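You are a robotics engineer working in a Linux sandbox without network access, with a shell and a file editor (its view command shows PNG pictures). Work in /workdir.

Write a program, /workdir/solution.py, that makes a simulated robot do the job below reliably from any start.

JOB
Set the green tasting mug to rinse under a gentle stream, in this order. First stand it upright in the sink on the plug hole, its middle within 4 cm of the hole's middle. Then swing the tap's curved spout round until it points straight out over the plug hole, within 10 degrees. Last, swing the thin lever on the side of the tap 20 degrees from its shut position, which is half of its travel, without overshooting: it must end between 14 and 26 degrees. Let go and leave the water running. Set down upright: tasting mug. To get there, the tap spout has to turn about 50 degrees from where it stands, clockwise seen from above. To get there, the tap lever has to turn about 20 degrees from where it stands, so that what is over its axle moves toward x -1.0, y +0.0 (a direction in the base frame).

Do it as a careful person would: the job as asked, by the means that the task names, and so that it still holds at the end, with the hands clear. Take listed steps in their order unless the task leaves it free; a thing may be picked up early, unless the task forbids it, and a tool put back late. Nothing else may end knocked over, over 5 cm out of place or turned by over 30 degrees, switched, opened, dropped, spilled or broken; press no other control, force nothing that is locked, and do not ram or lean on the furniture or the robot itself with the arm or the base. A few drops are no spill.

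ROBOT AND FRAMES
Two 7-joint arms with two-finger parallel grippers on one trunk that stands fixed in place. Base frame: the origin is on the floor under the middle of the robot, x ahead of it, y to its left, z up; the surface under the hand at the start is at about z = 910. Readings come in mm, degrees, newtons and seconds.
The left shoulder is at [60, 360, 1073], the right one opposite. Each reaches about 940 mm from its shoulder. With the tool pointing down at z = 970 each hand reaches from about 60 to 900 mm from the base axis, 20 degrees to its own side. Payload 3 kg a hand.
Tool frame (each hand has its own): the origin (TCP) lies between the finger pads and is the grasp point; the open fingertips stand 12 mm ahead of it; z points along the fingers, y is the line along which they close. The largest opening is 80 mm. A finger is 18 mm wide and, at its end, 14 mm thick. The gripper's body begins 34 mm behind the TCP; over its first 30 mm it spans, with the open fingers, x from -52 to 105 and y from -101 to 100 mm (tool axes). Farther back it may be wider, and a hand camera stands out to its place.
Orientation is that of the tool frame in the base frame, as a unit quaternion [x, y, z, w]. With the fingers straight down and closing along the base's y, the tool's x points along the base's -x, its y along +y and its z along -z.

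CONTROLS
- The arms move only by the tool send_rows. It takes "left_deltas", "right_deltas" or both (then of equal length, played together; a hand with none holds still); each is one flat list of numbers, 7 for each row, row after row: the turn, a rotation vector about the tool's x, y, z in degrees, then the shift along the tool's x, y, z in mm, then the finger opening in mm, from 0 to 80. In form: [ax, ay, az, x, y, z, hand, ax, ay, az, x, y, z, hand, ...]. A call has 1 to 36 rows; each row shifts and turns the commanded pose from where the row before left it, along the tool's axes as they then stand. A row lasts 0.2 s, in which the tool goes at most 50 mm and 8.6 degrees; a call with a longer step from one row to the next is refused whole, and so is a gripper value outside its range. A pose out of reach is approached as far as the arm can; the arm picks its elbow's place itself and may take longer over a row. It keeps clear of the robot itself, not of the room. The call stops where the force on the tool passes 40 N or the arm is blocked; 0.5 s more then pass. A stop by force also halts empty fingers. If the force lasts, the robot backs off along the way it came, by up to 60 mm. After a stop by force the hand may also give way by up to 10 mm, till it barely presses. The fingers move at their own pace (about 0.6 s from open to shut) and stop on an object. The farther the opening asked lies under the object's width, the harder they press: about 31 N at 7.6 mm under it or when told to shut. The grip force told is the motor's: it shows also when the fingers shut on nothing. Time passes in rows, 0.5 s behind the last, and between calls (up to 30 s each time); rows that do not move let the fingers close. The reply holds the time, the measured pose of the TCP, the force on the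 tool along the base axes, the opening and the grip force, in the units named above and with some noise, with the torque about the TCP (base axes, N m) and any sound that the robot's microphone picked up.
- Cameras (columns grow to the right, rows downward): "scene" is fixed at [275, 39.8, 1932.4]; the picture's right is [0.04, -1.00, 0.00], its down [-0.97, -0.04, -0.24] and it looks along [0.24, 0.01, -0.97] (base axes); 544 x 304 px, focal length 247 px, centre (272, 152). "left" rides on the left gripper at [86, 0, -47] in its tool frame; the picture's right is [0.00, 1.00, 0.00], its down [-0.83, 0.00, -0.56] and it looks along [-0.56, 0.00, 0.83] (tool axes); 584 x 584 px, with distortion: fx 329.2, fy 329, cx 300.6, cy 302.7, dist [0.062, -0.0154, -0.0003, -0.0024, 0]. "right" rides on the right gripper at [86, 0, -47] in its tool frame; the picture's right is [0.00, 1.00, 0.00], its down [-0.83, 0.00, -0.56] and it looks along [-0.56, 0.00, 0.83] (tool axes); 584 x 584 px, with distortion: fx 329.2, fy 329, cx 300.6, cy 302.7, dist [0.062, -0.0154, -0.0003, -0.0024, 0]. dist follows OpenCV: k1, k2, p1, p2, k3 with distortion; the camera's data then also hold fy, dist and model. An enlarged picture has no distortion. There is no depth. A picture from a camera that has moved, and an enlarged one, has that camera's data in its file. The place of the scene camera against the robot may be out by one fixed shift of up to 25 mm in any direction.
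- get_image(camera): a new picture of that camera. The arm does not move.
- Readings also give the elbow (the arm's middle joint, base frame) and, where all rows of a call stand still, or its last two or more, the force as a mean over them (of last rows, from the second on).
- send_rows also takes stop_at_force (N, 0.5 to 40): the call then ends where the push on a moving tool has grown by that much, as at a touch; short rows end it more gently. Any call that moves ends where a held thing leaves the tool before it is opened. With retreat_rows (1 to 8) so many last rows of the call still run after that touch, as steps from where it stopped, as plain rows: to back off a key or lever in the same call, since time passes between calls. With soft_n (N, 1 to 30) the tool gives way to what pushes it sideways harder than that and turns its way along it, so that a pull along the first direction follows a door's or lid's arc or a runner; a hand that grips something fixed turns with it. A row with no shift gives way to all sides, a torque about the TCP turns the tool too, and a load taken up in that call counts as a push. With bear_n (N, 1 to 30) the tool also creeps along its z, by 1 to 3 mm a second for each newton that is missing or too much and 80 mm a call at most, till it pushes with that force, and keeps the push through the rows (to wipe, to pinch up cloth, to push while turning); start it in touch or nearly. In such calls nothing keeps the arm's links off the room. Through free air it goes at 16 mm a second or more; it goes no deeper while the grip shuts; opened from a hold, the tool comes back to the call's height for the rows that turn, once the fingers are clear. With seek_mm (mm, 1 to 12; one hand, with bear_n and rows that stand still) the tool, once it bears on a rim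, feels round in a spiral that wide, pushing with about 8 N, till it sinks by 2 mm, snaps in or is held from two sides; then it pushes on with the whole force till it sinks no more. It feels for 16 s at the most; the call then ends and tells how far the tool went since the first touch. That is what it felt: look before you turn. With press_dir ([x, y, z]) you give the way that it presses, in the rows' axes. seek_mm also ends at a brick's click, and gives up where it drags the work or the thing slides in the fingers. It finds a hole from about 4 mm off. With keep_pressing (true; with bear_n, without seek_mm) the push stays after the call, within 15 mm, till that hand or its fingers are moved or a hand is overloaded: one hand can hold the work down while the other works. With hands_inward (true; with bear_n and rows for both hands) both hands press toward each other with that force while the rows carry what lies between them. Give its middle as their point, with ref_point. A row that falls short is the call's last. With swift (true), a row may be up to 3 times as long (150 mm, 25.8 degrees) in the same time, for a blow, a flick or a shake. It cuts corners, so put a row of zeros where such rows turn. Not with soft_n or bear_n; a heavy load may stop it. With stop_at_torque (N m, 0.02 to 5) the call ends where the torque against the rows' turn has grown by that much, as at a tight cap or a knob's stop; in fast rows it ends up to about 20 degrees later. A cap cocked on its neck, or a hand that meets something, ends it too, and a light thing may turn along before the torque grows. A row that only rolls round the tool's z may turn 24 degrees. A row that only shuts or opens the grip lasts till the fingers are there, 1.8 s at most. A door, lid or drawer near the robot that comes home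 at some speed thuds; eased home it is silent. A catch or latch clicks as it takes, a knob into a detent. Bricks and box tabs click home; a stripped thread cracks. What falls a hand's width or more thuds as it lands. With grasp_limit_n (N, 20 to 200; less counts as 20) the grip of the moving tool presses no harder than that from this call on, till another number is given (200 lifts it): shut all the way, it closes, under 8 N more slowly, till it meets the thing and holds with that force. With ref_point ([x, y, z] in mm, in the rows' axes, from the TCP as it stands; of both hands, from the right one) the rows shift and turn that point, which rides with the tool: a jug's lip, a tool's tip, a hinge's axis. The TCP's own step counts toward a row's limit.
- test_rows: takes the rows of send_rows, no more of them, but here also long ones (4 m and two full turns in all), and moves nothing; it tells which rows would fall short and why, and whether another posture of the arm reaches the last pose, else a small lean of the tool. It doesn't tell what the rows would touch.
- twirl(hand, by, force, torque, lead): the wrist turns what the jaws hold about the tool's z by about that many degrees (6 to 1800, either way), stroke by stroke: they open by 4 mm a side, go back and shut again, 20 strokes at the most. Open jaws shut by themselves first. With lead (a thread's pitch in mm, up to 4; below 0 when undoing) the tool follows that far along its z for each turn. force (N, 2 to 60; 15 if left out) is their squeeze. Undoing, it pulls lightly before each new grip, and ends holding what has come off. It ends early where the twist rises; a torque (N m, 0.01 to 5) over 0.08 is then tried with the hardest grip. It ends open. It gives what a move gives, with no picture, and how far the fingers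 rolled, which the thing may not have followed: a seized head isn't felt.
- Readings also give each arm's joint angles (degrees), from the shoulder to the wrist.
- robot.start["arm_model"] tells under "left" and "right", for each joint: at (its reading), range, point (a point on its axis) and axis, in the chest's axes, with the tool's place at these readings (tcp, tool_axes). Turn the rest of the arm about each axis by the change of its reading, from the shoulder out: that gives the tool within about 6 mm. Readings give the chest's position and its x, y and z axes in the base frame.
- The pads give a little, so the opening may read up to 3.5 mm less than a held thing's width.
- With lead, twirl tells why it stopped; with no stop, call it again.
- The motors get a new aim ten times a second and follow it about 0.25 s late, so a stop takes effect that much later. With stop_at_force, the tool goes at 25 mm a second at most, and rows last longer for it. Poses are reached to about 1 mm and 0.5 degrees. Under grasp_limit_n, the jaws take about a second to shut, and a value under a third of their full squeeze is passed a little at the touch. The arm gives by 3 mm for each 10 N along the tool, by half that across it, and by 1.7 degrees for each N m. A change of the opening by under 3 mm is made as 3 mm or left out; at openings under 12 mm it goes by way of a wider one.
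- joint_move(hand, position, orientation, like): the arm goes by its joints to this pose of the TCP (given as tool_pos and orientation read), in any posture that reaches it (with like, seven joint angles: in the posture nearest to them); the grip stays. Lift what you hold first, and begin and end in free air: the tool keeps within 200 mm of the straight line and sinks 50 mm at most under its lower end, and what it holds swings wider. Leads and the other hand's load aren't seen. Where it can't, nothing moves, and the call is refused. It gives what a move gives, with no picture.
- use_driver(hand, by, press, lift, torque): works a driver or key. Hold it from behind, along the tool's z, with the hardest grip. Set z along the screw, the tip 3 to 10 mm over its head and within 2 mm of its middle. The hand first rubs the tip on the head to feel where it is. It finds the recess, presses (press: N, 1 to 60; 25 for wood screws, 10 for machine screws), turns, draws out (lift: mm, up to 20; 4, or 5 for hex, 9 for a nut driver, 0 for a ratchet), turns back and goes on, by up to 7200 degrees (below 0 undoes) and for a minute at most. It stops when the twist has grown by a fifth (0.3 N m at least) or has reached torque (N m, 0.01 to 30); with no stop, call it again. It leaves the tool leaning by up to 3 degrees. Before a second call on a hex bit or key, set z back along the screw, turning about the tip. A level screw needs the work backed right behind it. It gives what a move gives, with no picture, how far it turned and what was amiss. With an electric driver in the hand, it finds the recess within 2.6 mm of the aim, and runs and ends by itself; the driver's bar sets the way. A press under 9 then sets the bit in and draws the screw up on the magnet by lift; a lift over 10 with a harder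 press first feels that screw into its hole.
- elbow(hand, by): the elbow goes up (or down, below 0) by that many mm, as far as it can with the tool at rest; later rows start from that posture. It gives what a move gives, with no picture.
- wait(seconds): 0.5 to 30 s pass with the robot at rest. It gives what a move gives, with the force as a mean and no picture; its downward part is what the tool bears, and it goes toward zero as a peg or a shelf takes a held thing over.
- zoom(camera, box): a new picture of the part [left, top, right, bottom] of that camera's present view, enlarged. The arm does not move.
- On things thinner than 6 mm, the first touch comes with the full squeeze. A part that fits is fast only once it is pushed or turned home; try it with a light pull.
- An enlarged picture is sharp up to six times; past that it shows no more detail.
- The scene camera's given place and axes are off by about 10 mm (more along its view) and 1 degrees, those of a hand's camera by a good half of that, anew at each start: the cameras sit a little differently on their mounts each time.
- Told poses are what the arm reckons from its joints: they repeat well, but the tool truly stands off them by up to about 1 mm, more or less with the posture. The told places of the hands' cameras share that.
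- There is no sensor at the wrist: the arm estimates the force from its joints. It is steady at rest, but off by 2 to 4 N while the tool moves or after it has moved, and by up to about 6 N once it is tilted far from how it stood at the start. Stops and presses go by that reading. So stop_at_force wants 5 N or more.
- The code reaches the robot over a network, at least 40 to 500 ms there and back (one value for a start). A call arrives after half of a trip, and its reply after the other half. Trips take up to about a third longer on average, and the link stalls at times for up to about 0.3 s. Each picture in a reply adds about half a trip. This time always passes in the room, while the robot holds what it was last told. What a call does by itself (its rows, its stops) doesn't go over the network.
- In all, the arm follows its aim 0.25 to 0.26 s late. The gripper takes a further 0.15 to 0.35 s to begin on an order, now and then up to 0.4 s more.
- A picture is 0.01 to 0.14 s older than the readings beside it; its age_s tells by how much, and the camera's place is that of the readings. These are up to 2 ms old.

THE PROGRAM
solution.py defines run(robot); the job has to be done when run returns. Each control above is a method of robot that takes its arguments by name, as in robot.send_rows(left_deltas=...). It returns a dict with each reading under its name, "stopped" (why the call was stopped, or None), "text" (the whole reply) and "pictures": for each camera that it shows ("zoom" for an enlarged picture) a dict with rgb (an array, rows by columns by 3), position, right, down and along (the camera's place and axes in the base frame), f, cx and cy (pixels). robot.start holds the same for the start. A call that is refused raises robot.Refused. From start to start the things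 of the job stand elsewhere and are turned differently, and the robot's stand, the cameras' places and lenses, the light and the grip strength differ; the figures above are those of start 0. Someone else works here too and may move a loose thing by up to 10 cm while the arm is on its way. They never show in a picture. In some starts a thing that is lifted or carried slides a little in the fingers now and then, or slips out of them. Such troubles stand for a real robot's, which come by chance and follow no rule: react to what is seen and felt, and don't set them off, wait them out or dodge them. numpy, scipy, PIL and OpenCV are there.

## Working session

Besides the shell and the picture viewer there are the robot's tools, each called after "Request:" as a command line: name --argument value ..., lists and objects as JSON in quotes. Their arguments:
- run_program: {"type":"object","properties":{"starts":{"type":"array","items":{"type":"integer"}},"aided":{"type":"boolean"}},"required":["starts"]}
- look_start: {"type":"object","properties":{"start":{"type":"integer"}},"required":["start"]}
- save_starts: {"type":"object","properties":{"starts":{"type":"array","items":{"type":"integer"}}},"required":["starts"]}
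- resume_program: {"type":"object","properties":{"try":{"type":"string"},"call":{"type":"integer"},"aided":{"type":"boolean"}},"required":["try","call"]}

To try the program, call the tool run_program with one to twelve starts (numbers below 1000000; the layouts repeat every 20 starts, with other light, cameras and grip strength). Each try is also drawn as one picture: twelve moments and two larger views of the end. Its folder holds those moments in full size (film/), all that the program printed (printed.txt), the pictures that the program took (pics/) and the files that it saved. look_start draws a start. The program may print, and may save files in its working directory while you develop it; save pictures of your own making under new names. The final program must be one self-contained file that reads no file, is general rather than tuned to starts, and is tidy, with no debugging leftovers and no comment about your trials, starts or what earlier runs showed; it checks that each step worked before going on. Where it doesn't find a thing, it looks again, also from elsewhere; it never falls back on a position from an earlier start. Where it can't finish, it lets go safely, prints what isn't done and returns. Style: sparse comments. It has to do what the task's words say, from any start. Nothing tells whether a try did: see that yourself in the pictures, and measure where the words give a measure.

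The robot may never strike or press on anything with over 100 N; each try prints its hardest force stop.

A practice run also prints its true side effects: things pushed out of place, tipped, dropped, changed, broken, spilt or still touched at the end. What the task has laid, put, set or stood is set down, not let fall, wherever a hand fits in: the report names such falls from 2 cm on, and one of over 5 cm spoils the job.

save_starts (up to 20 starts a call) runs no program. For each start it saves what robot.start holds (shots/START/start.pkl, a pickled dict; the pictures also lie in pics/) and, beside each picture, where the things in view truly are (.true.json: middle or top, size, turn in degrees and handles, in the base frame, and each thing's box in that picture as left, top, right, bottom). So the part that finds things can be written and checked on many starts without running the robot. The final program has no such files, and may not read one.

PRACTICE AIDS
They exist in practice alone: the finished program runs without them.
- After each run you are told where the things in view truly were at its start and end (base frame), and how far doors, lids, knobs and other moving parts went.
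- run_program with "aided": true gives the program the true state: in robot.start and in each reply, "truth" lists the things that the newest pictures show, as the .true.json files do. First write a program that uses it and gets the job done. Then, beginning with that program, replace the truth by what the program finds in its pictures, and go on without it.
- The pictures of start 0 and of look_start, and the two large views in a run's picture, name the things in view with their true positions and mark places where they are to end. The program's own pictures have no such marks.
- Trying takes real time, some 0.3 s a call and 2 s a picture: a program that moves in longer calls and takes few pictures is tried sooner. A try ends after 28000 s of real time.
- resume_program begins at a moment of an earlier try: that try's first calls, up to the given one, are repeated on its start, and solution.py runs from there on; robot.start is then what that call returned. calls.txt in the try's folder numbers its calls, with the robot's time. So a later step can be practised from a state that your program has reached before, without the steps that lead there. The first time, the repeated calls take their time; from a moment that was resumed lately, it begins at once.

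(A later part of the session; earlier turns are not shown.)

Request:
run_program --starts '[100,221,342,463,584,705,826,947,1068,1189,1310,1431]'

```text
start 100: the program ran to its end; ended at 135 s after 67 calls; force stops 0; side effects: none; picture: runs/009_start100/film.png
truly, at the start (base frame, mm): tasting mug middle [362.0, -91.0, 957.0], turned -20.0 degrees; sink bowl inside top [593.0, 250.0, 740.0], turned -90.0 degrees; tap spout middle [778.0, 190.0, 1182.0], turned to 50.0 degrees (shut 0.0, open 60.0); tap lever middle [828.0, 190.0, 982.0], turned to -0.0 degrees (shut 0.0, open 40.0); spray bottle trigger middle [788.0, -101.0, 1135.0], turned to -0.0 degrees (shut 0.0, open 20.0)
truly, at the end (base frame, mm): tasting mug middle [631.0, 249.0, 787.0], turned -15.0 degrees; sink bowl inside top [593.0, 250.0, 740.0], turned -90.0 degrees; tap spout middle [750.0, 250.0, 1182.0], turned to 0.2 degrees (shut 0.0, open 60.0); tap lever middle [822.0, 190.0, 981.0], turned to 19.4 degrees (shut 0.0, open 40.0); steel tea infuser middle [568.0, 650.0, 928.0], turned 90.0 degrees; dish cloth middle [420.0, -412.0, 911.0], its own corners [[300.0, -297.0, 911.0], [303.0, -524.0, 912.0], [532.0, -522.0, 911.0], [530.0, -295.0, 911.0]], 100% lying open; spray bottle trigger middle [788.0, -101.0, 1135.0], turned to -0.0 degrees (shut 0.0, open 20.0); teaspoon middle [428.0, 750.0, 917.0], turned 170.0 degrees; plug middle [822.0, 440.0, 926.0], turned -90.0 degrees
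truly, parts that move: tap spout turns from 0 (shut) to 60 (open) degrees: 50 at the start, 0 to 50 on the way, 0.2 at the end; tap lever turns from 0 (shut) to 40 (open) degrees: -0 at the start, -0 to 19.4 on the way, 19.4 at the end; spray bottle trigger turns from 0 (shut) to 20 (open) degrees: -0 at the start, -0 to -0 on the way, -0 at the end
Done: the mug stands on the plug hole under the running tap.

start 221: the program ran to its end; ended at 133 s after 70 calls; force stops 0; side effects: none; picture: runs/009_start221/film.png
truly, at the start (base frame, mm): tasting mug middle [713.0, -157.0, 957.0], turned -4.0 degrees; sink bowl inside top [593.0, 250.0, 740.0], turned -90.0 degrees; tap spout middle [778.0, 191.0, 1182.0], turned to 50.0 degrees (shut 0.0, open 60.0); tap lever middle [828.0, 191.0, 982.0], turned to -0.0 degrees (shut 0.0, open 40.0); spray bottle trigger middle [843.0, -133.0, 1135.0], turned to -0.0 degrees (shut 0.0, open 20.0); spray bottle middle [843.0, -169.0, 1045.0], turned -90.0 degrees
truly, at the end (base frame, mm): tasting mug middle [631.0, 254.0, 787.0], turned 26.0 degrees; sink bowl inside top [593.0, 250.0, 740.0], turned -90.0 degrees; tap spout middle [750.0, 250.0, 1182.0], turned to -0.1 degrees (shut 0.0, open 60.0); tap lever middle [821.0, 191.0, 981.0], turned to 19.8 degrees (shut 0.0, open 40.0); steel tea infuser middle [568.0, 650.0, 928.0], turned 90.0 degrees; dish cloth middle [420.0, -412.0, 911.0], its own corners [[300.0, -297.0, 911.0], [303.0, -524.0, 912.0], [533.0, -522.0, 911.0], [530.0, -295.0, 911.0]], 100% lying open; plug middle [822.0, 440.0, 926.0], turned -90.0 degrees
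truly, parts that move: tap spout turns from 0 (shut) to 60 (open) degrees: 50 at the start, -0.1 to 50 on the way, -0.1 at the end; tap lever turns from 0 (shut) to 40 (open) degrees: -0 at the start, -0 to 19.8 on the way, 19.8 at the end; spray bottle trigger turns from 0 (shut) to 20 (open) degrees: -0 at the start, -0 to -0 on the way, -0 at the end
Done: the mug stands on the plug hole under the running tap.

start 342: the program ran to its end; ended at 143 s after 70 calls; force stops 0; side effects: none; picture: runs/009_start342/film.png
truly, at the start (base frame, mm): tasting mug middle [647.0, -318.0, 957.0], turned 69.0 degrees; sink bowl inside top [593.0, 200.0, 740.0], turned -90.0 degrees; tap spout middle [778.0, 140.0, 1182.0], turned to 50.0 degrees (shut 0.0, open 60.0); tap lever middle [828.0, 140.0, 982.0], turned to -0.0 degrees (shut 0.0, open 40.0); spray bottle trigger middle [828.0, -183.0, 1135.0], turned to -0.0 degrees (shut 0.0, open 20.0)
truly, at the end (base frame, mm): tasting mug middle [619.0, 207.0, 787.0], turned 111.0 degrees; sink bowl inside top [593.0, 200.0, 740.0], turned -90.0 degrees; tap spout middle [750.0, 200.0, 1182.0], turned to 0.1 degrees (shut 0.0, open 60.0); tap lever middle [822.0, 140.0, 981.0], turned to 19.4 degrees (shut 0.0, open 40.0); dish cloth middle [420.0, -462.0, 911.0], its own corners [[300.0, -347.0, 911.0], [303.0, -574.0, 912.0], [532.0, -572.0, 911.0], [530.0, -345.0, 911.0]], 100% lying open; plug middle [822.0, 390.0, 926.0], turned -90.0 degrees
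truly, parts that move: tap spout turns from 0 (shut) to 60 (open) degrees: 50 at the start, 0.1 to 50 on the way, 0.1 at the end; tap lever turns from 0 (shut) to 40 (open) degrees: -0 at the start, -0 to 19.4 on the way, 19.4 at the end; spray bottle trigger turns from 0 (shut) to 20 (open) degrees: -0 at the start, -0 to -0 on the way, -0 at the end
Done: the mug stands on the plug hole under the running tap.

start 463: the program ran to its end; ended at 131 s after 67 calls; force stops 0; side effects: none; picture: runs/009_start463/film.png
truly, at the start (base frame, mm): tasting mug middle [441.0, -166.0, 957.0], turned 84.0 degrees; sink bowl inside top [593.0, 250.0, 740.0], turned -90.0 degrees; tap spout middle [778.0, 190.0, 1182.0], turned to 50.0 degrees (shut 0.0, open 60.0); tap lever middle [828.0, 190.0, 982.0], turned to -0.0 degrees (shut 0.0, open 40.0); spray bottle trigger middle [736.0, -133.0, 1135.0], turned to -0.0 degrees (shut 0.0, open 20.0); spray bottle middle [736.0, -169.0, 1045.0], turned -90.0 degrees
truly, at the end (base frame, mm): tasting mug middle [620.0, 258.0, 787.0], turned 108.0 degrees; sink bowl inside top [593.0, 250.0, 740.0], turned -90.0 degrees; tap spout middle [750.0, 250.0, 1182.0], turned to 0.3 degrees (shut 0.0, open 60.0); tap lever middle [822.0, 190.0, 981.0], turned to 19.3 degrees (shut 0.0, open 40.0); steel tea infuser middle [568.0, 650.0, 928.0], turned 90.0 degrees; dish cloth middle [420.0, -412.0, 911.0], its own corners [[300.0, -297.0, 911.0], [303.0, -524.0, 912.0], [532.0, -522.0, 911.0], [530.0, -295.0, 911.0]], 100% lying open; spray bottle trigger middle [736.0, -133.0, 1135.0], turned to -0.0 degrees (shut 0.0, open 20.0); spray bottle middle [736.0, -169.0, 1045.0], turned -90.0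 degrees; plug middle [822.0, 440.0, 926.0], turned -90.0 degrees
truly, parts that move: tap spout turns from 0 (shut) to 60 (open) degrees: 50 at the start, 0.3 to 50 on the way, 0.3 at the end; tap lever turns from 0 (shut) to 40 (open) degrees: -0 at the start, -0 to 19.3 on the way, 19.3 at the end; spray bottle trigger turns from 0 (shut) to 20 (open) degrees: -0 at the start, -0 to -0 on the way, -0 at the end
Done: the mug stands on the plug hole under the running tap.

start 584: the program ran to its end; ended at 136 s after 67 calls; force stops 0; side effects: none; picture: runs/009_start584/film.png
truly, at the start (base frame, mm): tasting mug middle [524.0, -259.0, 957.0], turned -40.0 degrees; sink bowl inside top [593.0, 150.0, 740.0], turned -90.0 degrees; tap spout middle [778.0, 90.0, 1182.0], turned to 50.0 degrees (shut 0.0, open 60.0); tap lever middle [828.0, 90.0, 982.0], turned to -0.0 degrees (shut 0.0, open 40.0); spray bottle trigger middle [761.0, -233.0, 1135.0], turned to -0.0 degrees (shut 0.0, open 20.0); spray bottle middle [761.0, -269.0, 1045.0], turned -90.0 degrees
truly, at the end (base frame, mm): tasting mug middle [631.0, 147.0, 787.0], turned -10.0 degrees; sink bowl inside top [593.0, 150.0, 740.0], turned -90.0 degrees; tap spout middle [750.0, 150.0, 1182.0], turned to -0.2 degrees (shut 0.0, open 60.0); tap lever middle [822.0, 90.0, 981.0], turned to 19.6 degrees (shut 0.0, open 40.0); dish cloth middle [420.0, -512.0, 911.0], its own corners [[300.0, -397.0, 911.0], [303.0, -624.0, 912.0], [532.0, -622.0, 911.0], [530.0, -395.0, 911.0]], 100% lying open; steel tea infuser middle [568.0, 550.0, 928.0], turned 90.0 degrees; spray bottle trigger middle [761.0, -233.0, 1135.0], turned to -0.0 degrees (shut 0.0, open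 20.0); spray bottle middle [761.0, -269.0, 1045.0], turned -90.0 degrees; plug middle [822.0, 340.0, 926.0], turned -90.0 degrees
truly, parts that move: tap spout turns from 0 (shut) to 60 (open) degrees: 50 at the start, -0.2 to 50 on the way, -0.2 at the end; tap lever turns from 0 (shut) to 40 (open) degrees: -0 at the start, -0 to 19.6 on the way, 19.6 at the end; spray bottle trigger turns from 0 (shut) to 20 (open) degrees: -0 at the start, -0 to -0 on the way, -0 at the end
Done: the mug stands on the plug hole under the running tap.

start 705: the program ran to its end; ended at 151 s after 70 calls; force stops 0; side effects: none; picture: runs/009_start705/film.png
truly, at the start (base frame, mm): tasting mug middle [694.0, -284.0, 957.0], turned 11.0 degrees; sink bowl inside top [593.0, 150.0, 740.0], turned -90.0 degrees; tap spout middle [778.0, 91.0, 1182.0], turned to 50.0 degrees (shut 0.0, open 60.0); tap lever middle [828.0, 91.0, 982.0], turned to -0.0 degrees (shut 0.0, open 40.0); spray bottle trigger middle [863.0, -233.0, 1135.0], turned to -0.0 degrees (shut 0.0, open 20.0); spray bottle middle [863.0, -269.0, 1045.0], turned -90.0 degrees
truly, at the end (base frame, mm): tasting mug middle [627.0, 156.0, 787.0], turned 51.0 degrees; sink bowl inside top [593.0, 150.0, 740.0], turned -90.0 degrees; tap spout middle [750.0, 150.0, 1182.0], turned to 0.1 degrees (shut 0.0, open 60.0); tap lever middle [822.0, 91.0, 981.0], turned to 19.4 degrees (shut 0.0, open 40.0); steel tea infuser middle [568.0, 550.0, 928.0], turned 90.0 degrees; dish cloth middle [420.0, -512.0, 911.0], its own corners [[300.0, -397.0, 911.0], [303.0, -624.0, 912.0], [533.0, -622.0, 911.0], [530.0, -395.0, 911.0]], 100% lying open; plug middle [822.0, 340.0, 926.0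], turned -90.0 degrees
truly, parts that move: tap spout turns from 0 (shut) to 60 (open) degrees: 50 at the start, 0 to 50 on the way, 0.1 at the end; tap lever turns from 0 (shut) to 40 (open) degrees: -0 at the start, -0 to 19.4 on the way, 19.4 at the end; spray bottle trigger turns from 0 (shut) to 20 (open) degrees: -0 at the start, -0 to -0 on the way, -0 at the end
Done: the mug stands on the plug hole under the running tap.

start 826: the program ran to its end; ended at 132 s after 67 calls; force stops 0; side effects: none; picture: runs/009_start826/film.png
truly, at the start (base frame, mm): tasting mug middle [528.0, -323.0, 957.0], turned 144.0 degrees; sink bowl inside top [593.0, 150.0, 740.0], turned -90.0 degrees; tap spout middle [778.0, 90.0, 1182.0], turned to 50.0 degrees (shut 0.0, open 60.0); tap lever middle [828.0, 90.0, 982.0], turned to -0.0 degrees (shut 0.0, open 40.0); spray bottle trigger middle [837.0, -233.0, 1135.0], turned to -0.0 degrees (shut 0.0, open 20.0)
truly, at the end (base frame, mm): tasting mug middle [613.0, 151.0, 787.0], turned 170.0 degrees; sink bowl inside top [593.0, 150.0, 740.0], turned -90.0 degrees; tap spout middle [750.0, 151.0, 1182.0], turned to -0.4 degrees (shut 0.0, open 60.0); tap lever middle [822.0, 90.0, 981.0], turned to 19.3 degrees (shut 0.0, open 40.0); steel tea infuser middle [568.0, 550.0, 928.0], turned 90.0 degrees; dish cloth middle [420.0, -512.0, 911.0], its own corners [[300.0, -397.0, 911.0], [303.0, -624.0, 912.0], [532.0, -622.0, 911.0], [530.0, -395.0, 911.0]], 100% lying open; teapot lid middle [728.0, 706.0, 1039.0], turned -90.0 degrees; plug middle [822.0, 340.0, 926.0], turned -90.0 degrees
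truly, parts that move: tap spout turns from 0 (shut) to 60 (open) degrees: 50 at the start, -0.4 to 50 on the way, -0.4 at the end; tap lever turns from 0 (shut) to 40 (open) degrees: -0 at the start, -0 to 19.3 on the way, 19.3 at the end; spray bottle trigger turns from 0 (shut) to 20 (open) degrees: -0 at the start, -0 to -0 on the way, -0 at the end
Done: the mug stands on the plug hole under the running tap.

start 947: the program ran to its end; ended at 149 s after 68 calls; force stops 0; side effects: none; picture: runs/009_start947/film.png
truly, at the start (base frame, mm): tasting mug middle [393.0, -117.0, 957.0], turned -170.0 degrees; sink bowl inside top [593.0, 200.0, 740.0], turned -90.0 degrees; tap spout middle [778.0, 140.0, 1182.0], turned to 50.0 degrees (shut 0.0, open 60.0); tap lever middle [828.0, 140.0, 982.0], turned to -0.0 degrees (shut 0.0, open 40.0); spray bottle trigger middle [747.0, -183.0, 1135.0], turned to -0.0 degrees (shut 0.0, open 20.0); spray bottle middle [747.0, -219.0, 1045.0], turned -90.0 degrees
truly, at the end (base frame, mm): tasting mug middle [612.0, 201.0, 787.0], turned 172.0 degrees; sink bowl inside top [593.0, 200.0, 740.0], turned -90.0 degrees; tap spout middle [750.0, 200.0, 1182.0], turned to -0.2 degrees (shut 0.0, open 60.0); tap lever middle [821.0, 140.0, 981.0], turned to 20.1 degrees (shut 0.0, open 40.0); dish cloth middle [420.0, -462.0, 911.0], its own corners [[300.0, -347.0, 911.0], [303.0, -574.0, 912.0], [532.0, -572.0, 911.0], [530.0, -345.0, 911.0]], 100% lying open; spray bottle trigger middle [747.0, -183.0, 1135.0], turned to -0.0 degrees (shut 0.0, open 20.0); spray bottle middle [747.0, -219.0, 1045.0], turned -90.0 degrees; teapot lid middle [728.0, 756.0, 1039.0], turned -90.0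 degrees; plug middle [822.0, 390.0, 926.0], turned -90.0 degrees
truly, parts that move: tap spout turns from 0 (shut) to 60 (open) degrees: 50 at the start, -0.2 to 50 on the way, -0.2 at the end; tap lever turns from 0 (shut) to 40 (open) degrees: -0 at the start, -0 to 20.1 on the way, 20.1 at the end; spray bottle trigger turns from 0 (shut) to 20 (open) degrees: -0 at the start, -0 to -0 on the way, -0 at the end
Done: the mug stands on the plug hole under the running tap.

start 1068: the program ran to its end; ended at 199 s after 92 calls; force stops 0; side effects: none; picture: runs/009_start1068/film.png
truly, at the start (base frame, mm): tasting mug middle [472.0, -81.0, 957.0], turned 129.0 degrees; sink bowl inside top [543.0, 250.0, 740.0], turned -90.0 degrees; tap spout middle [728.0, 190.0, 1182.0], turned to 50.0 degrees (shut 0.0, open 60.0); tap lever middle [778.0, 190.0, 982.0], turned to -0.0 degrees (shut 0.0, open 40.0); spray bottle trigger middle [803.0, -133.0, 1135.0], turned to -0.0 degrees (shut 0.0, open 20.0)
truly, at the end (base frame, mm): tasting mug middle [567.0, 255.0, 787.0], turned 146.0 degrees; sink bowl inside top [543.0, 250.0, 740.0], turned -90.0 degrees; tap spout middle [700.0, 250.0, 1182.0], turned to 0.3 degrees (shut 0.0, open 60.0); tap lever middle [772.0, 190.0, 981.0], turned to 19.4 degrees (shut 0.0, open 40.0); steel tea infuser middle [518.0, 650.0, 928.0], turned 90.0 degrees; dish cloth middle [370.0, -412.0, 911.0], its own corners [[250.0, -297.0, 911.0], [253.0, -524.0, 912.0], [482.0, -522.0, 911.0], [480.0, -295.0, 911.0]], 100% lying open; plug middle [772.0, 440.0, 926.0], turned -90.0 degrees
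truly, parts that move: tap spout turns from 0 (shut) to 60 (open) degrees: 50 at the start, 0.3 to 50 on the way, 0.3 at the end; tap lever turns from 0 (shut) to 40 (open) degrees: -0 at the start, -0 to 19.4 on the way, 19.4 at the end; spray bottle trigger turns from 0 (shut) to 20 (open) degrees: -0 at the start, -0 to -0 on the way, -0 at the end
Trouble: the mug has slid in the fingers
Done: the mug stands on the plug hole under the running tap.

start 1189: the program ran to its end; ended at 132 s after 67 calls; force stops 0; side effects: none; picture: runs/009_start1189/film.png
truly, at the start (base frame, mm): tasting mug middle [453.0, -187.0, 957.0], turned 86.0 degrees; sink bowl inside top [593.0, 200.0, 740.0], turned -90.0 degrees; tap spout middle [778.0, 140.0, 1182.0], turned to 50.0 degrees (shut 0.0, open 60.0); tap lever middle [828.0, 140.0, 982.0], turned to -0.0 degrees (shut 0.0, open 40.0); spray bottle trigger middle [704.0, -183.0, 1135.0], turned to -0.0 degrees (shut 0.0, open 20.0); spray bottle middle [704.0, -219.0, 1045.0], turned -90.0 degrees; steel tea infuser middle [568.0, 600.0, 928.0], turned 90.0 degrees
truly, at the end (base frame, mm): tasting mug middle [617.0, 207.0, 787.0], turned 112.0 degrees; sink bowl inside top [593.0, 200.0, 740.0], turned -90.0 degrees; tap spout middle [750.0, 200.0, 1182.0], turned to -0.1 degrees (shut 0.0, open 60.0); tap lever middle [822.0, 140.0, 981.0], turned to 19.2 degrees (shut 0.0, open 40.0); spray bottle trigger middle [704.0, -183.0, 1135.0], turned to -0.0 degrees (shut 0.0, open 20.0); dish cloth middle [420.0, -462.0, 911.0], its own corners [[300.0, -347.0, 911.0], [303.0, -574.0, 912.0], [532.0, -572.0, 911.0], [530.0, -345.0, 911.0]], 100% lying open; spray bottle middle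 [704.0, -219.0, 1045.0], turned -90.0 degrees; plug middle [822.0, 390.0, 926.0], turned -90.0 degrees
truly, parts that move: tap spout turns from 0 (shut) to 60 (open) degrees: 50 at the start, -0.1 to 50 on the way, -0.1 at the end; tap lever turns from 0 (shut) to 40 (open) degrees: -0 at the start, -0 to 19.2 on the way, 19.2 at the end; spray bottle trigger turns from 0 (shut) to 20 (open) degrees: -0 at the start, -0 to -0 on the way, -0 at the end
Done: the mug stands on the plug hole under the running tap.

start 1310: the program ran to its end; ended at 139 s after 70 calls; force stops 0; side effects: none; picture: runs/009_start1310/film.png
truly, at the start (base frame, mm): tasting mug middle [589.0, -183.0, 957.0], turned -46.0 degrees; sink bowl inside top [593.0, 200.0, 740.0], turned -90.0 degrees; tap spout middle [778.0, 140.0, 1182.0], turned to 50.0 degrees (shut 0.0, open 60.0); tap lever middle [828.0, 140.0, 982.0], turned to -0.0 degrees (shut 0.0, open 40.0); spray bottle trigger middle [788.0, -245.0, 1135.0], turned to -0.0 degrees (shut 0.0, open 20.0)
truly, at the end (base frame, mm): tasting mug middle [630.0, 197.0, 787.0], turned -19.0 degrees; sink bowl inside top [593.0, 200.0, 740.0], turned -90.0 degrees; tap spout middle [750.0, 200.0, 1182.0], turned to -0.3 degrees (shut 0.0, open 60.0); tap lever middle [821.0, 140.0, 981.0], turned to 20.0 degrees (shut 0.0, open 40.0); dish cloth middle [420.0, -462.0, 911.0], its own corners [[300.0, -347.0, 911.0], [303.0, -574.0, 912.0], [532.0, -572.0, 911.0], [530.0, -345.0, 911.0]], 100% lying open; spray bottle trigger middle [788.0, -245.0, 1135.0], turned to -0.0 degrees (shut 0.0, open 20.0); plug middle [822.0, 390.0, 926.0], turned -90.0 degrees
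truly, parts that move: tap spout turns from 0 (shut) to 60 (open) degrees: 50 at the start, -0.3 to 50 on the way, -0.3 at the end; tap lever turns from 0 (shut) to 40 (open) degrees: -0 at the start, -0 to 20 on the way, 20 at the end; spray bottle trigger turns from 0 (shut) to 20 (open) degrees: -0 at the start, -0 to -0 on the way, -0 at the end
Done: the mug stands on the plug hole under the running tap.

start 1431: the program ran to its end; ended at 146 s after 71 calls; force stops 0; side effects: none; picture: runs/009_start1431/film.png
truly, at the start (base frame, mm): tasting mug middle [632.0, -253.0, 957.0], turned -91.0 degrees; sink bowl inside top [593.0, 150.0, 740.0], turned -90.0 degrees; tap spout middle [778.0, 90.0, 1182.0], turned to 50.0 degrees (shut 0.0, open 60.0); tap lever middle [828.0, 90.0, 982.0], turned to -0.0 degrees (shut 0.0, open 40.0); spray bottle trigger middle [788.0, -308.0, 1135.0], turned to -0.0 degrees (shut 0.0, open 20.0)
truly, at the end (base frame, mm): tasting mug middle [627.0, 143.0, 787.0], turned -60.0 degrees; sink bowl inside top [593.0, 150.0, 740.0], turned -90.0 degrees; tap spout middle [750.0, 150.0, 1182.0], turned to -0.1 degrees (shut 0.0, open 60.0); tap lever middle [822.0, 90.0, 981.0], turned to 19.6 degrees (shut 0.0, open 40.0); steel tea infuser middle [568.0, 550.0, 928.0], turned 90.0 degrees; dish cloth middle [420.0, -512.0, 911.0], its own corners [[300.0, -397.0, 911.0], [303.0, -624.0, 912.0], [532.0, -622.0, 911.0], [530.0, -395.0, 911.0]], 100% lying open; spray bottle trigger middle [788.0, -308.0, 1135.0], turned to -0.0 degrees (shut 0.0, open 20.0); plug middle [822.0, 340.0, 926.0], turned -90.0 degrees
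truly, parts that move: tap spout turns from 0 (shut) to 60 (open) degrees: 50 at the start, -0.2 to 50 on the way, -0.1 at the end; tap lever turns from 0 (shut) to 40 (open) degrees: -0 at the start, -0 to 19.6 on the way, 19.6 at the end; spray bottle trigger turns from 0 (shut) to 20 (open) degrees: -0 at the start, -0 to -0 on the way, -0 at the end
Done: the mug stands on the plug hole under the running tap.
```

View /workdir/runs/009_start1068/film.png

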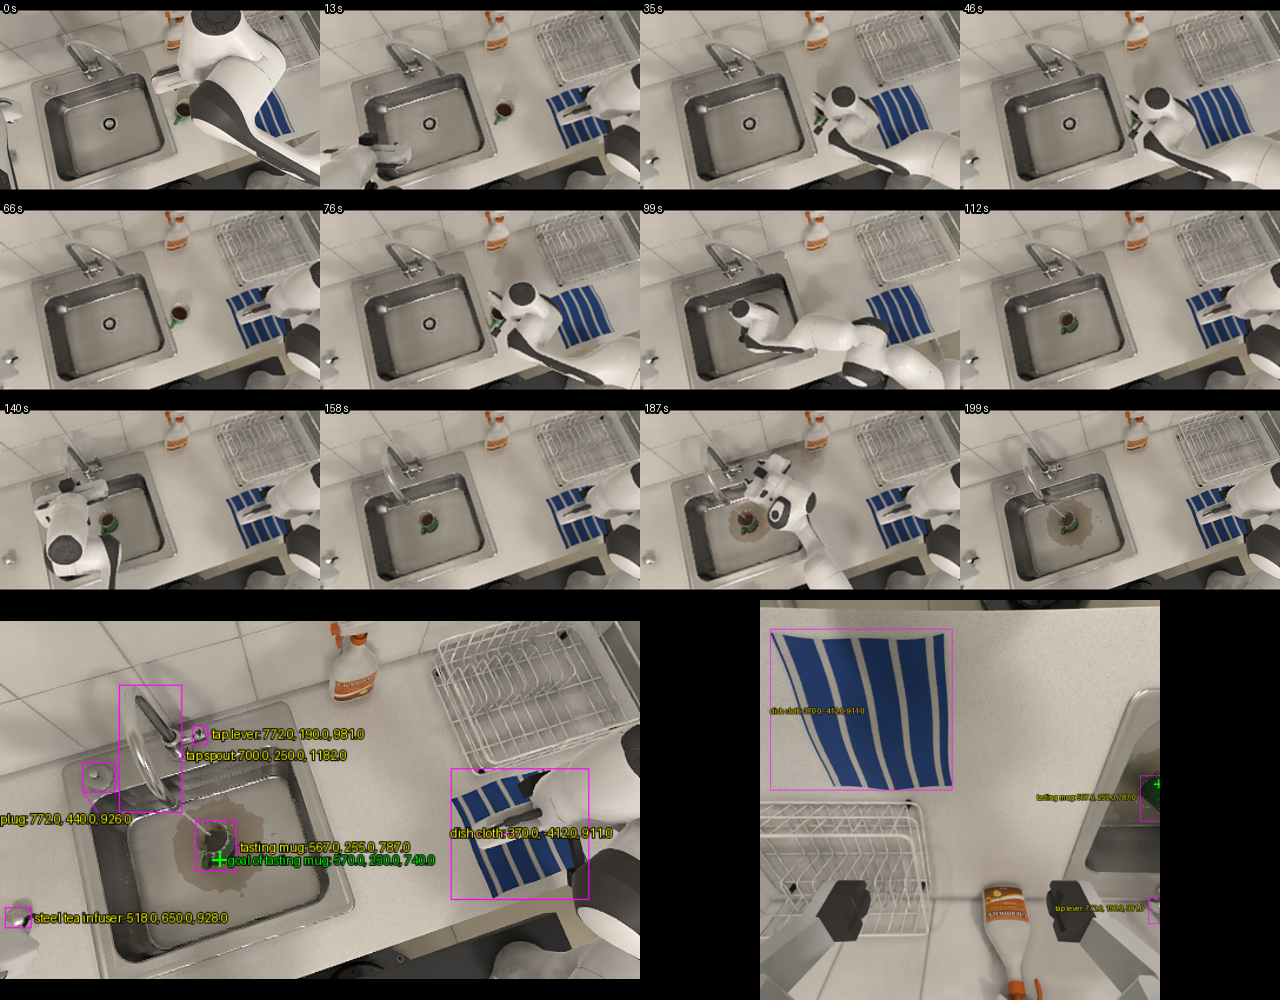

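```bash
cd /workdir; ls runs/009_start1068 runs/009_start1068/pics runs/009_start1068/film; cut -c1-170 runs/009_start1068/calls.txt | sed -n 15,60p
```

```text
runs/009_start1068:
calls.txt
film
film.png
pics
printed.txt
solution.py

runs/009_start1068/film:
00_0s.png
01_13s.png
02_35s.png
03_46s.png
04_66s.png
05_76s.png
06_99s.png
07_112s.png
08_140s.png
09_158s.png
10_187s.png
11_199s.png

runs/009_start1068/pics:
000_left.json
000_left.png
000_right.json
000_right.png
000_scene.json
000_scene.png
001_left.json
001_left.png
002_right.json
002_right.png
003_left.json
003_left.png
007_left.json
007_left.png
010_left.json
010_left.png
012_left.json
012_left.png
013_right.json
013_right.png
015_zoom.json
015_zoom.png
017_right.json
017_right.png
018_zoom.json
018_zoom.png
021_right.json
021_right.png
026_right.json
026_right.png
028_right.json
028_right.png
040_left.json
040_left.png
042_left.json
042_left.png
045_left.json
045_left.png
046_right.json
046_right.png
047_zoom.json
047_zoom.png
050_right.json
050_right.png
051_zoom.json
051_zoom.png
054_right.json
054_right.png
059_right.json
059_right.png
061_right.json
061_right.png
071_right.json
071_right.png
075_left.json
075_left.png
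078_left.json
078_left.png
080_left.json
080_left.png
092_left.json
092_left.png
094_left.json
094_left.png
097_left.json
097_left.png
099_left.json
099_left.png
111_left.json
111_left.png
113_left.json
113_left.png
115_left.json
115_left.png
118_left.json
118_left.png
15 23.3 s zoom
16 28.0 s send_rows
17 28.3 s get_image
18 30.8 s send_rows
19 35.3 s send_rows
20 37.1 s send_rows
21 37.4 s get_image
22 40.1 s send_rows
23 40.4 s get_image
24 42.9 s send_rows
25 44.5 s send_rows
26 46.4 s send_rows
27 49.0 s send_rows
28 51.5 s send_rows
29 55.5 s send_rows
30 59.2 s send_rows
31 59.5 s get_image
32 62.5 s send_rows
33 62.9 s get_image
34 66.0 s send_rows
35 66.3 s get_image
36 67.2 s get_image
37 67.7 s zoom
38 71.0 s send_rows
39 71.3 s get_image
40 71.8 s zoom
41 76.4 s send_rows
42 76.7 s get_image
43 79.1 s send_rows
44 83.6 s send_rows
45 85.4 s send_rows
46 85.9 s get_image
47 88.3 s send_rows
48 88.6 s get_image
49 93.3 s send_rows
50 96.9 s send_rows
51 98.6 s send_rows
52 100.5 s send_rows
53 103.2 s send_rows
54 105.7 s send_rows
55 106.0 s get_image
56 112.2 s send_rows
57 115.8 s send_rows
58 116.2 s get_image
59 119.2 s send_rows
60 119.5 s get_image
```

Request:
run_program --starts '[1552,1673,1794,1915,2036,2157,2278,2399,52341,173005,480222,917611]'

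```text
start 1552: the program ran to its end; ended at 175 s after 92 calls; force stops 0; side effects: none; picture: runs/010_start1552/film.png
truly, at the start (base frame, mm): tasting mug middle [541.0, -227.0, 957.0], turned 126.0 degrees; sink bowl inside top [593.0, 150.0, 740.0], turned -90.0 degrees; tap spout middle [778.0, 90.0, 1182.0], turned to 50.0 degrees (shut 0.0, open 60.0); tap lever middle [828.0, 90.0, 982.0], turned to -0.0 degrees (shut 0.0, open 40.0); spray bottle trigger middle [724.0, -233.0, 1135.0], turned to -0.0 degrees (shut 0.0, open 20.0); spray bottle middle [724.0, -269.0, 1045.0], turned -90.0 degrees; steel tea infuser middle [568.0, 550.0, 928.0], turned 90.0 degrees
truly, at the end (base frame, mm): tasting mug middle [617.0, 151.0, 787.0], turned 158.0 degrees; sink bowl inside top [593.0, 150.0, 740.0], turned -90.0 degrees; tap spout middle [750.0, 150.0, 1182.0], turned to 0.3 degrees (shut 0.0, open 60.0); tap lever middle [822.0, 90.0, 981.0], turned to 19.0 degrees (shut 0.0, open 40.0); steel tea infuser middle [568.0, 550.0, 928.0], turned 90.0 degrees; spray bottle trigger middle [724.0, -233.0, 1135.0], turned to -0.0 degrees (shut 0.0, open 20.0); dish cloth middle [420.0, -512.0, 911.0], its own corners [[300.0, -397.0, 911.0], [303.0, -624.0, 912.0], [532.0, -622.0, 911.0], [530.0, -395.0, 911.0]], 100% lying open; spray bottle middle [724.0, -269.0, 1045.0], turned -90.0 degrees; plug middle [822.0, 340.0, 926.0], turned -90.0 degrees
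truly, parts that move: tap spout turns from 0 (shut) to 60 (open) degrees: 50 at the start, 0.3 to 50 on the way, 0.3 at the end; tap lever turns from 0 (shut) to 40 (open) degrees: -0 at the start, -0 to 19 on the way, 19 at the end; spray bottle trigger turns from 0 (shut) to 20 (open) degrees: -0 at the start, -0 to -0 on the way, -0 at the end
Trouble: the mug has slid in the fingers
Done: the mug stands on the plug hole under the running tap.

start 1673: the program ran to its end; ended at 130 s after 67 calls; force stops 0; side effects: none; picture: runs/010_start1673/film.png
truly, at the start (base frame, mm): tasting mug middle [594.0, -229.0, 957.0], turned 84.0 degrees; sink bowl inside top [593.0, 250.0, 740.0], turned -90.0 degrees; tap spout middle [778.0, 191.0, 1182.0], turned to 50.0 degrees (shut 0.0, open 60.0); tap lever middle [828.0, 191.0, 982.0], turned to -0.0 degrees (shut 0.0, open 40.0); spray bottle trigger middle [823.0, -133.0, 1135.0], turned to -0.0 degrees (shut 0.0, open 20.0); spray bottle middle [823.0, -169.0, 1045.0], turned -90.0 degrees
truly, at the end (base frame, mm): tasting mug middle [618.0, 258.0, 787.0], turned 122.0 degrees; sink bowl inside top [593.0, 250.0, 740.0], turned -90.0 degrees; tap spout middle [750.0, 251.0, 1182.0], turned to -0.2 degrees (shut 0.0, open 60.0); tap lever middle [822.0, 191.0, 981.0], turned to 19.2 degrees (shut 0.0, open 40.0); dish cloth middle [420.0, -412.0, 911.0], its own corners [[300.0, -297.0, 911.0], [303.0, -524.0, 912.0], [533.0, -522.0, 911.0], [530.0, -295.0, 911.0]], 100% lying open; plug middle [822.0, 440.0, 926.0], turned -90.0 degrees
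truly, parts that move: tap spout turns from 0 (shut) to 60 (open) degrees: 50 at the start, -0.2 to 50 on the way, -0.2 at the end; tap lever turns from 0 (shut) to 40 (open) degrees: -0 at the start, -0 to 19.2 on the way, 19.2 at the end; spray bottle trigger turns from 0 (shut) to 20 (open) degrees: -0 at the start, -0 to -0 on the way, -0 at the end
Done: the mug stands on the plug hole under the running tap.

start 1794: the program ran to its end; ended at 130 s after 67 calls; force stops 0; side effects: none; picture: runs/010_start1794/film.png
truly, at the start (base frame, mm): tasting mug middle [446.0, -266.0, 957.0], turned -39.0 degrees; sink bowl inside top [543.0, 150.0, 740.0], turned -90.0 degrees; tap spout middle [728.0, 90.0, 1182.0], turned to 50.0 degrees (shut 0.0, open 60.0); tap lever middle [778.0, 90.0, 982.0], turned to -0.0 degrees (shut 0.0, open 40.0); spray bottle trigger middle [738.0, -290.0, 1135.0], turned to -0.0 degrees (shut 0.0, open 20.0); spray bottle middle [738.0, -327.0, 1045.0], turned -90.0 degrees
truly, at the end (base frame, mm): tasting mug middle [583.0, 149.0, 787.0], turned -9.0 degrees; sink bowl inside top [543.0, 150.0, 740.0], turned -90.0 degrees; tap spout middle [700.0, 150.0, 1182.0], turned to -0.2 degrees (shut 0.0, open 60.0); tap lever middle [772.0, 90.0, 981.0], turned to 19.5 degrees (shut 0.0, open 40.0); dish cloth middle [370.0, -512.0, 911.0], its own corners [[250.0, -397.0, 911.0], [253.0, -624.0, 912.0], [482.0, -622.0, 911.0], [480.0, -395.0, 911.0]], 100% lying open; spray bottle trigger middle [738.0, -290.0, 1135.0], turned to -0.0 degrees (shut 0.0, open 20.0); plug middle [772.0, 340.0, 926.0], turned -90.0 degrees
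truly, parts that move: tap spout turns from 0 (shut) to 60 (open) degrees: 50 at the start, -0.2 to 50 on the way, -0.2 at the end; tap lever turns from 0 (shut) to 40 (open) degrees: -0 at the start, -0 to 19.5 on the way, 19.5 at the end; spray bottle trigger turns from 0 (shut) to 20 (open) degrees: -0 at the start, -0 to -0 on the way, -0 at the end
Done: the mug stands on the plug hole under the running tap.

start 1915: the program ran to its end; ended at 134 s after 67 calls; force stops 0; side effects: none; picture: runs/010_start1915/film.png
truly, at the start (base frame, mm): tasting mug middle [359.0, -93.0, 957.0], turned 168.0 degrees; sink bowl inside top [543.0, 250.0, 740.0], turned -90.0 degrees; tap spout middle [728.0, 190.0, 1182.0], turned to 50.0 degrees (shut 0.0, open 60.0); tap lever middle [778.0, 190.0, 982.0], turned to -0.0 degrees (shut 0.0, open 40.0); spray bottle trigger middle [649.0, -133.0, 1135.0], turned to -0.0 degrees (shut 0.0, open 20.0); spray bottle middle [649.0, -169.0, 1045.0], turned -90.0 degrees
truly, at the end (base frame, mm): tasting mug middle [567.0, 247.0, 787.0], turned -174.0 degrees; sink bowl inside top [543.0, 250.0, 740.0], turned -90.0 degrees; tap spout middle [700.0, 249.0, 1182.0], turned to 0.5 degrees (shut 0.0, open 60.0); tap lever middle [772.0, 190.0, 981.0], turned to 19.1 degrees (shut 0.0, open 40.0); spray bottle trigger middle [649.0, -133.0, 1135.0], turned to -0.0 degrees (shut 0.0, open 20.0); dish cloth middle [370.0, -412.0, 911.0], its own corners [[250.0, -297.0, 911.0], [253.0, -524.0, 912.0], [482.0, -522.0, 911.0], [480.0, -295.0, 911.0]], 100% lying open; steel tea infuser middle [518.0, 650.0, 928.0], turned 90.0 degrees; spray bottle middle [649.0, -169.0, 1045.0], turned -90.0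 degrees; plug middle [772.0, 440.0, 926.0], turned -90.0 degrees
truly, parts that move: tap spout turns from 0 (shut) to 60 (open) degrees: 50 at the start, 0.4 to 50 on the way, 0.5 at the end; tap lever turns from 0 (shut) to 40 (open) degrees: -0 at the start, -0 to 19.1 on the way, 19.1 at the end; spray bottle trigger turns from 0 (shut) to 20 (open) degrees: -0 at the start, -0 to -0 on the way, -0 at the end
Done: the mug stands on the plug hole under the running tap.

start 2036: the program ran to its end; ended at 137 s after 67 calls; force stops 0; side effects: none; picture: runs/010_start2036/film.png
truly, at the start (base frame, mm): tasting mug middle [574.0, -132.0, 957.0], turned 44.0 degrees; sink bowl inside top [543.0, 200.0, 740.0], turned -90.0 degrees; tap spout middle [728.0, 140.0, 1182.0], turned to 50.0 degrees (shut 0.0, open 60.0); tap lever middle [778.0, 140.0, 982.0], turned to -0.0 degrees (shut 0.0, open 40.0); spray bottle trigger middle [738.0, -262.0, 1135.0], turned to -0.0 degrees (shut 0.0, open 20.0); spray bottle middle [738.0, -299.0, 1045.0], turned -90.0 degrees
truly, at the end (base frame, mm): tasting mug middle [574.0, 209.0, 787.0], turned 71.0 degrees; sink bowl inside top [543.0, 200.0, 740.0], turned -90.0 degrees; tap spout middle [700.0, 200.0, 1182.0], turned to -0.0 degrees (shut 0.0, open 60.0); tap lever middle [772.0, 140.0, 981.0], turned to 19.5 degrees (shut 0.0, open 40.0); dish cloth middle [370.0, -462.0, 911.0], its own corners [[250.0, -347.0, 911.0], [253.0, -574.0, 912.0], [482.0, -572.0, 911.0], [480.0, -345.0, 911.0]], 100% lying open; spray bottle trigger middle [738.0, -262.0, 1135.0], turned to -0.0 degrees (shut 0.0, open 20.0); plug middle [772.0, 390.0, 926.0], turned -90.0 degrees
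truly, parts that move: tap spout turns from 0 (shut) to 60 (open) degrees: 50 at the start, -0 to 50 on the way, -0 at the end; tap lever turns from 0 (shut) to 40 (open) degrees: -0 at the start, -0 to 19.5 on the way, 19.5 at the end; spray bottle trigger turns from 0 (shut) to 20 (open) degrees: -0 at the start, -0 to -0 on the way, -0 at the end
Done: the mug stands on the plug hole under the running tap.

start 2157: the program ran to its end; ended at 134 s after 67 calls; force stops 0; side effects: none; picture: runs/010_start2157/film.png
truly, at the start (base frame, mm): tasting mug middle [380.0, -264.0, 957.0], turned 69.0 degrees; sink bowl inside top [643.0, 200.0, 740.0], turned -90.0 degrees; tap spout middle [828.0, 140.0, 1182.0], turned to 50.0 degrees (shut 0.0, open 60.0); tap lever middle [878.0, 140.0, 982.0], turned to -0.0 degrees (shut 0.0, open 40.0); spray bottle trigger middle [769.0, -183.0, 1135.0], turned to -0.0 degrees (shut 0.0, open 20.0); spray bottle middle [769.0, -219.0, 1045.0], turned -90.0 degrees
truly, at the end (base frame, mm): tasting mug middle [671.0, 209.0, 787.0], turned 100.0 degrees; sink bowl inside top [643.0, 200.0, 740.0], turned -90.0 degrees; tap spout middle [800.0, 200.0, 1182.0], turned to -0.1 degrees (shut 0.0, open 60.0); tap lever middle [872.0, 140.0, 981.0], turned to 19.2 degrees (shut 0.0, open 40.0); spray bottle trigger middle [769.0, -183.0, 1135.0], turned to -0.0 degrees (shut 0.0, open 20.0); steel tea infuser middle [618.0, 600.0, 928.0], turned 90.0 degrees; dish cloth middle [470.0, -462.0, 911.0], its own corners [[350.0, -347.0, 911.0], [353.0, -574.0, 912.0], [582.0, -572.0, 911.0], [580.0, -345.0, 911.0]], 100% lying open; spray bottle middle [769.0, -219.0, 1045.0], turned -90.0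 degrees; teapot lid middle [778.0, 756.0, 1039.0], turned -90.0 degrees; plug middle [872.0, 390.0, 926.0], turned -90.0 degrees
truly, parts that move: tap spout turns from 0 (shut) to 60 (open) degrees: 50 at the start, -0.1 to 50 on the way, -0.1 at the end; tap lever turns from 0 (shut) to 40 (open) degrees: -0 at the start, -0 to 19.2 on the way, 19.2 at the end; spray bottle trigger turns from 0 (shut) to 20 (open) degrees: -0 at the start, -0 to -0 on the way, -0 at the end
Done: the mug stands on the plug hole under the running tap.

start 2278: the program ran to its end; ended at 245 s after 117 calls; force stops 0; side effects: none; picture: runs/010_start2278/film.png
truly, at the start (base frame, mm): tasting mug middle [400.0, -223.0, 957.0], turned -20.0 degrees; sink bowl inside top [543.0, 250.0, 740.0], turned -90.0 degrees; tap spout middle [728.0, 190.0, 1182.0], turned to 50.0 degrees (shut 0.0, open 60.0); tap lever middle [778.0, 190.0, 982.0], turned to -0.0 degrees (shut 0.0, open 40.0); spray bottle trigger middle [705.0, -133.0, 1135.0], turned to -0.0 degrees (shut 0.0, open 20.0)
truly, at the end (base frame, mm): tasting mug middle [582.0, 252.0, 787.0], turned 12.0 degrees; sink bowl inside top [543.0, 250.0, 740.0], turned -90.0 degrees; tap spout middle [700.0, 250.0, 1182.0], turned to 0.2 degrees (shut 0.0, open 60.0); tap lever middle [772.0, 190.0, 981.0], turned to 19.3 degrees (shut 0.0, open 40.0); dish cloth middle [370.0, -412.0, 911.0], its own corners [[250.0, -297.0, 911.0], [253.0, -524.0, 912.0], [482.0, -522.0, 911.0], [480.0, -295.0, 911.0]], 100% lying open; spray bottle trigger middle [705.0, -133.0, 1135.0], turned to -0.0 degrees (shut 0.0, open 20.0); spray bottle middle [705.0, -169.0, 1045.0], turned -90.0 degrees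; plug middle [772.0, 440.0, 926.0], turned -90.0 degrees
truly, parts that move: tap spout turns from 0 (shut) to 60 (open) degrees: 50 at the start, 0.2 to 50 on the way, 0.2 at the end; tap lever turns from 0 (shut) to 40 (open) degrees: -0 at the start, -0 to 19.3 on the way, 19.3 at the end; spray bottle trigger turns from 0 (shut) to 20 (open) degrees: -0 at the start, -0 to -0 on the way, -0 at the end
Trouble: the mug has slid in the fingers
Trouble: the mug has slid in the fingers
Done: the mug stands on the plug hole under the running tap.

start 2399: the program ran to its end; ended at 127 s after 67 calls; force stops 0; side effects: none; picture: runs/010_start2399/film.png
truly, at the start (base frame, mm): tasting mug middle [442.0, -154.0, 957.0], turned -138.0 degrees; sink bowl inside top [593.0, 200.0, 740.0], turned -90.0 degrees; tap spout middle [778.0, 140.0, 1182.0], turned to 50.0 degrees (shut 0.0, open 60.0); tap lever middle [828.0, 140.0, 982.0], turned to -0.0 degrees (shut 0.0, open 40.0); spray bottle trigger middle [788.0, -118.0, 1135.0], turned to -0.0 degrees (shut 0.0, open 20.0)
truly, at the end (base frame, mm): tasting mug middle [614.0, 206.0, 787.0], turned 161.0 degrees; sink bowl inside top [593.0, 200.0, 740.0], turned -90.0 degrees; tap spout middle [750.0, 200.0, 1182.0], turned to 0.1 degrees (shut 0.0, open 60.0); tap lever middle [822.0, 140.0, 981.0], turned to 19.3 degrees (shut 0.0, open 40.0); steel tea infuser middle [568.0, 600.0, 928.0], turned 90.0 degrees; dish cloth middle [420.0, -462.0, 911.0], its own corners [[300.0, -347.0, 911.0], [303.0, -574.0, 912.0], [532.0, -572.0, 911.0], [530.0, -345.0, 911.0]], 100% lying open; plug middle [822.0, 390.0, 926.0], turned -90.0 degrees; spray bottle trigger middle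 [788.0, -118.0, 1135.0], turned to -0.0 degrees (shut 0.0, open 20.0)
truly, parts that move: tap spout turns from 0 (shut) to 60 (open) degrees: 50 at the start, 0.1 to 50 on the way, 0.1 at the end; tap lever turns from 0 (shut) to 40 (open) degrees: -0 at the start, -0 to 19.3 on the way, 19.3 at the end; spray bottle trigger turns from 0 (shut) to 20 (open) degrees: -0 at the start, -0 to -0 on the way, -0 at the end
Done: the mug stands on the plug hole under the running tap.

start 52341: the program ran to its end; ended at 180 s after 95 calls; force stops 0; side effects: none; picture: runs/010_start52341/film.png
truly, at the start (base frame, mm): tasting mug middle [713.0, -157.0, 957.0], turned -4.0 degrees; sink bowl inside top [593.0, 250.0, 740.0], turned -90.0 degrees; tap spout middle [778.0, 190.0, 1182.0], turned to 50.0 degrees (shut 0.0, open 60.0); tap lever middle [828.0, 190.0, 982.0], turned to -0.0 degrees (shut 0.0, open 40.0); spray bottle trigger middle [843.0, -133.0, 1135.0], turned to -0.0 degrees (shut 0.0, open 20.0)
truly, at the end (base frame, mm): tasting mug middle [628.0, 255.0, 787.0], turned 28.0 degrees; sink bowl inside top [593.0, 250.0, 740.0], turned -90.0 degrees; tap spout middle [750.0, 251.0, 1182.0], turned to -0.5 degrees (shut 0.0, open 60.0); tap lever middle [821.0, 190.0, 981.0], turned to 19.7 degrees (shut 0.0, open 40.0); dish cloth middle [420.0, -412.0, 911.0], its own corners [[300.0, -297.0, 911.0], [303.0, -524.0, 912.0], [532.0, -522.0, 911.0], [530.0, -295.0, 911.0]], 100% lying open; plug middle [822.0, 440.0, 926.0], turned -90.0 degrees
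truly, parts that move: tap spout turns from 0 (shut) to 60 (open) degrees: 50 at the start, -0.5 to 50 on the way, -0.5 at the end; tap lever turns from 0 (shut) to 40 (open) degrees: -0 at the start, -0 to 19.7 on the way, 19.7 at the end; spray bottle trigger turns from 0 (shut) to 20 (open) degrees: -0 at the start, -0 to -0 on the way, -0 at the end
Trouble: the mug has slid in the fingers
Done: the mug stands on the plug hole under the running tap.

start 173005: the program ran to its end; ended at 169 s after 70 calls; force stops 0; side effects: none; picture: runs/010_start173005/film.png
truly, at the start (base frame, mm): tasting mug middle [694.0, -285.0, 957.0], turned 11.0 degrees; sink bowl inside top [593.0, 150.0, 740.0], turned -90.0 degrees; tap spout middle [778.0, 90.0, 1182.0], turned to 50.0 degrees (shut 0.0, open 60.0); tap lever middle [828.0, 90.0, 982.0], turned to -0.0 degrees (shut 0.0, open 40.0)
truly, at the end (base frame, mm): tasting mug middle [628.0, 156.0, 787.0], turned 48.0 degrees; sink bowl inside top [593.0, 150.0, 740.0], turned -90.0 degrees; tap spout middle [750.0, 151.0, 1182.0], turned to -0.5 degrees (shut 0.0, open 60.0); tap lever middle [822.0, 90.0, 981.0], turned to 19.3 degrees (shut 0.0, open 40.0); dish cloth middle [420.0, -512.0, 911.0], its own corners [[300.0, -397.0, 911.0], [303.0, -624.0, 912.0], [532.0, -622.0, 911.0], [530.0, -395.0, 911.0]], 100% lying open; plug middle [822.0, 340.0, 926.0], turned -90.0 degrees
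truly, parts that move: tap spout turns from 0 (shut) to 60 (open) degrees: 50 at the start, -0.5 to 50 on the way, -0.5 at the end; tap lever turns from 0 (shut) to 40 (open) degrees: -0 at the start, -0 to 19.3 on the way, 19.3 at the end; spray bottle trigger turns from 0 (shut) to 20 (open) degrees: -0 at the start, -0 to -0 on the way, -0 at the end
Done: the mug stands on the plug hole under the running tap.

start 480222: the program ran to its end; ended at 156 s after 70 calls; force stops 0; side effects: none; picture: runs/010_start480222/film.png
truly, at the start (base frame, mm): tasting mug middle [647.0, -318.0, 957.0], turned 69.0 degrees; sink bowl inside top [593.0, 200.0, 740.0], turned -90.0 degrees; tap spout middle [778.0, 140.0, 1182.0], turned to 50.0 degrees (shut 0.0, open 60.0); tap lever middle [828.0, 140.0, 982.0], turned to -0.0 degrees (shut 0.0, open 40.0); spray bottle trigger middle [828.0, -183.0, 1135.0], turned to -0.0 degrees (shut 0.0, open 20.0); spray bottle middle [828.0, -219.0, 1045.0], turned -90.0 degrees
truly, at the end (base frame, mm): tasting mug middle [617.0, 206.0, 787.0], turned 115.0 degrees; sink bowl inside top [593.0, 200.0, 740.0], turned -90.0 degrees; tap spout middle [750.0, 199.0, 1182.0], turned to 0.5 degrees (shut 0.0, open 60.0); tap lever middle [822.0, 140.0, 981.0], turned to 19.4 degrees (shut 0.0, open 40.0); dish cloth middle [420.0, -462.0, 911.0], its own corners [[300.0, -347.0, 911.0], [303.0, -574.0, 912.0], [532.0, -572.0, 911.0], [530.0, -345.0, 911.0]], 100% lying open; steel tea infuser middle [568.0, 600.0, 928.0], turned 90.0 degrees; plug middle [822.0, 390.0, 926.0], turned -90.0 degrees
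truly, parts that move: tap spout turns from 0 (shut) to 60 (open) degrees: 50 at the start, 0.5 to 50 on the way, 0.5 at the end; tap lever turns from 0 (shut) to 40 (open) degrees: -0 at the start, -0 to 19.4 on the way, 19.4 at the end; spray bottle trigger turns from 0 (shut) to 20 (open) degrees: -0 at the start, -0 to -0 on the way, -0 at the end
Done: the mug stands on the plug hole under the running tap.

start 917611: the program ran to its end; ended at 149 s after 67 calls; force stops 0; side effects: none; picture: runs/010_start917611/film.png
truly, at the start (base frame, mm): tasting mug middle [632.0, -253.0, 957.0], turned -91.0 degrees; sink bowl inside top [593.0, 150.0, 740.0], turned -90.0 degrees; tap spout middle [778.0, 90.0, 1182.0], turned to 50.0 degrees (shut 0.0, open 60.0); tap lever middle [828.0, 90.0, 982.0], turned to -0.0 degrees (shut 0.0, open 40.0); spray bottle trigger middle [788.0, -308.0, 1135.0], turned to -0.0 degrees (shut 0.0, open 20.0)
truly, at the end (base frame, mm): tasting mug middle [627.0, 142.0, 787.0], turned -60.0 degrees; sink bowl inside top [593.0, 150.0, 740.0], turned -90.0 degrees; tap spout middle [750.0, 150.0, 1182.0], turned to -0.0 degrees (shut 0.0, open 60.0); tap lever middle [822.0, 90.0, 981.0], turned to 19.3 degrees (shut 0.0, open 40.0); dish cloth middle [420.0, -512.0, 911.0], its own corners [[300.0, -397.0, 911.0], [303.0, -624.0, 912.0], [532.0, -622.0, 911.0], [530.0, -395.0, 911.0]], 100% lying open; spray bottle trigger middle [788.0, -308.0, 1135.0], turned to -0.0 degrees (shut 0.0, open 20.0); plug middle [822.0, 340.0, 926.0], turned -90.0 degrees
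truly, parts that move: tap spout turns from 0 (shut) to 60 (open) degrees: 50 at the start, -0 to 50 on the way, -0 at the end; tap lever turns from 0 (shut) to 40 (open) degrees: -0 at the start, -0 to 19.3 on the way, 19.3 at the end; spray bottle trigger turns from 0 (shut) to 20 (open) degrees: -0 at the start, -0 to -0 on the way, -0 at the end
Done: the mug stands on the plug hole under the running tap.
```

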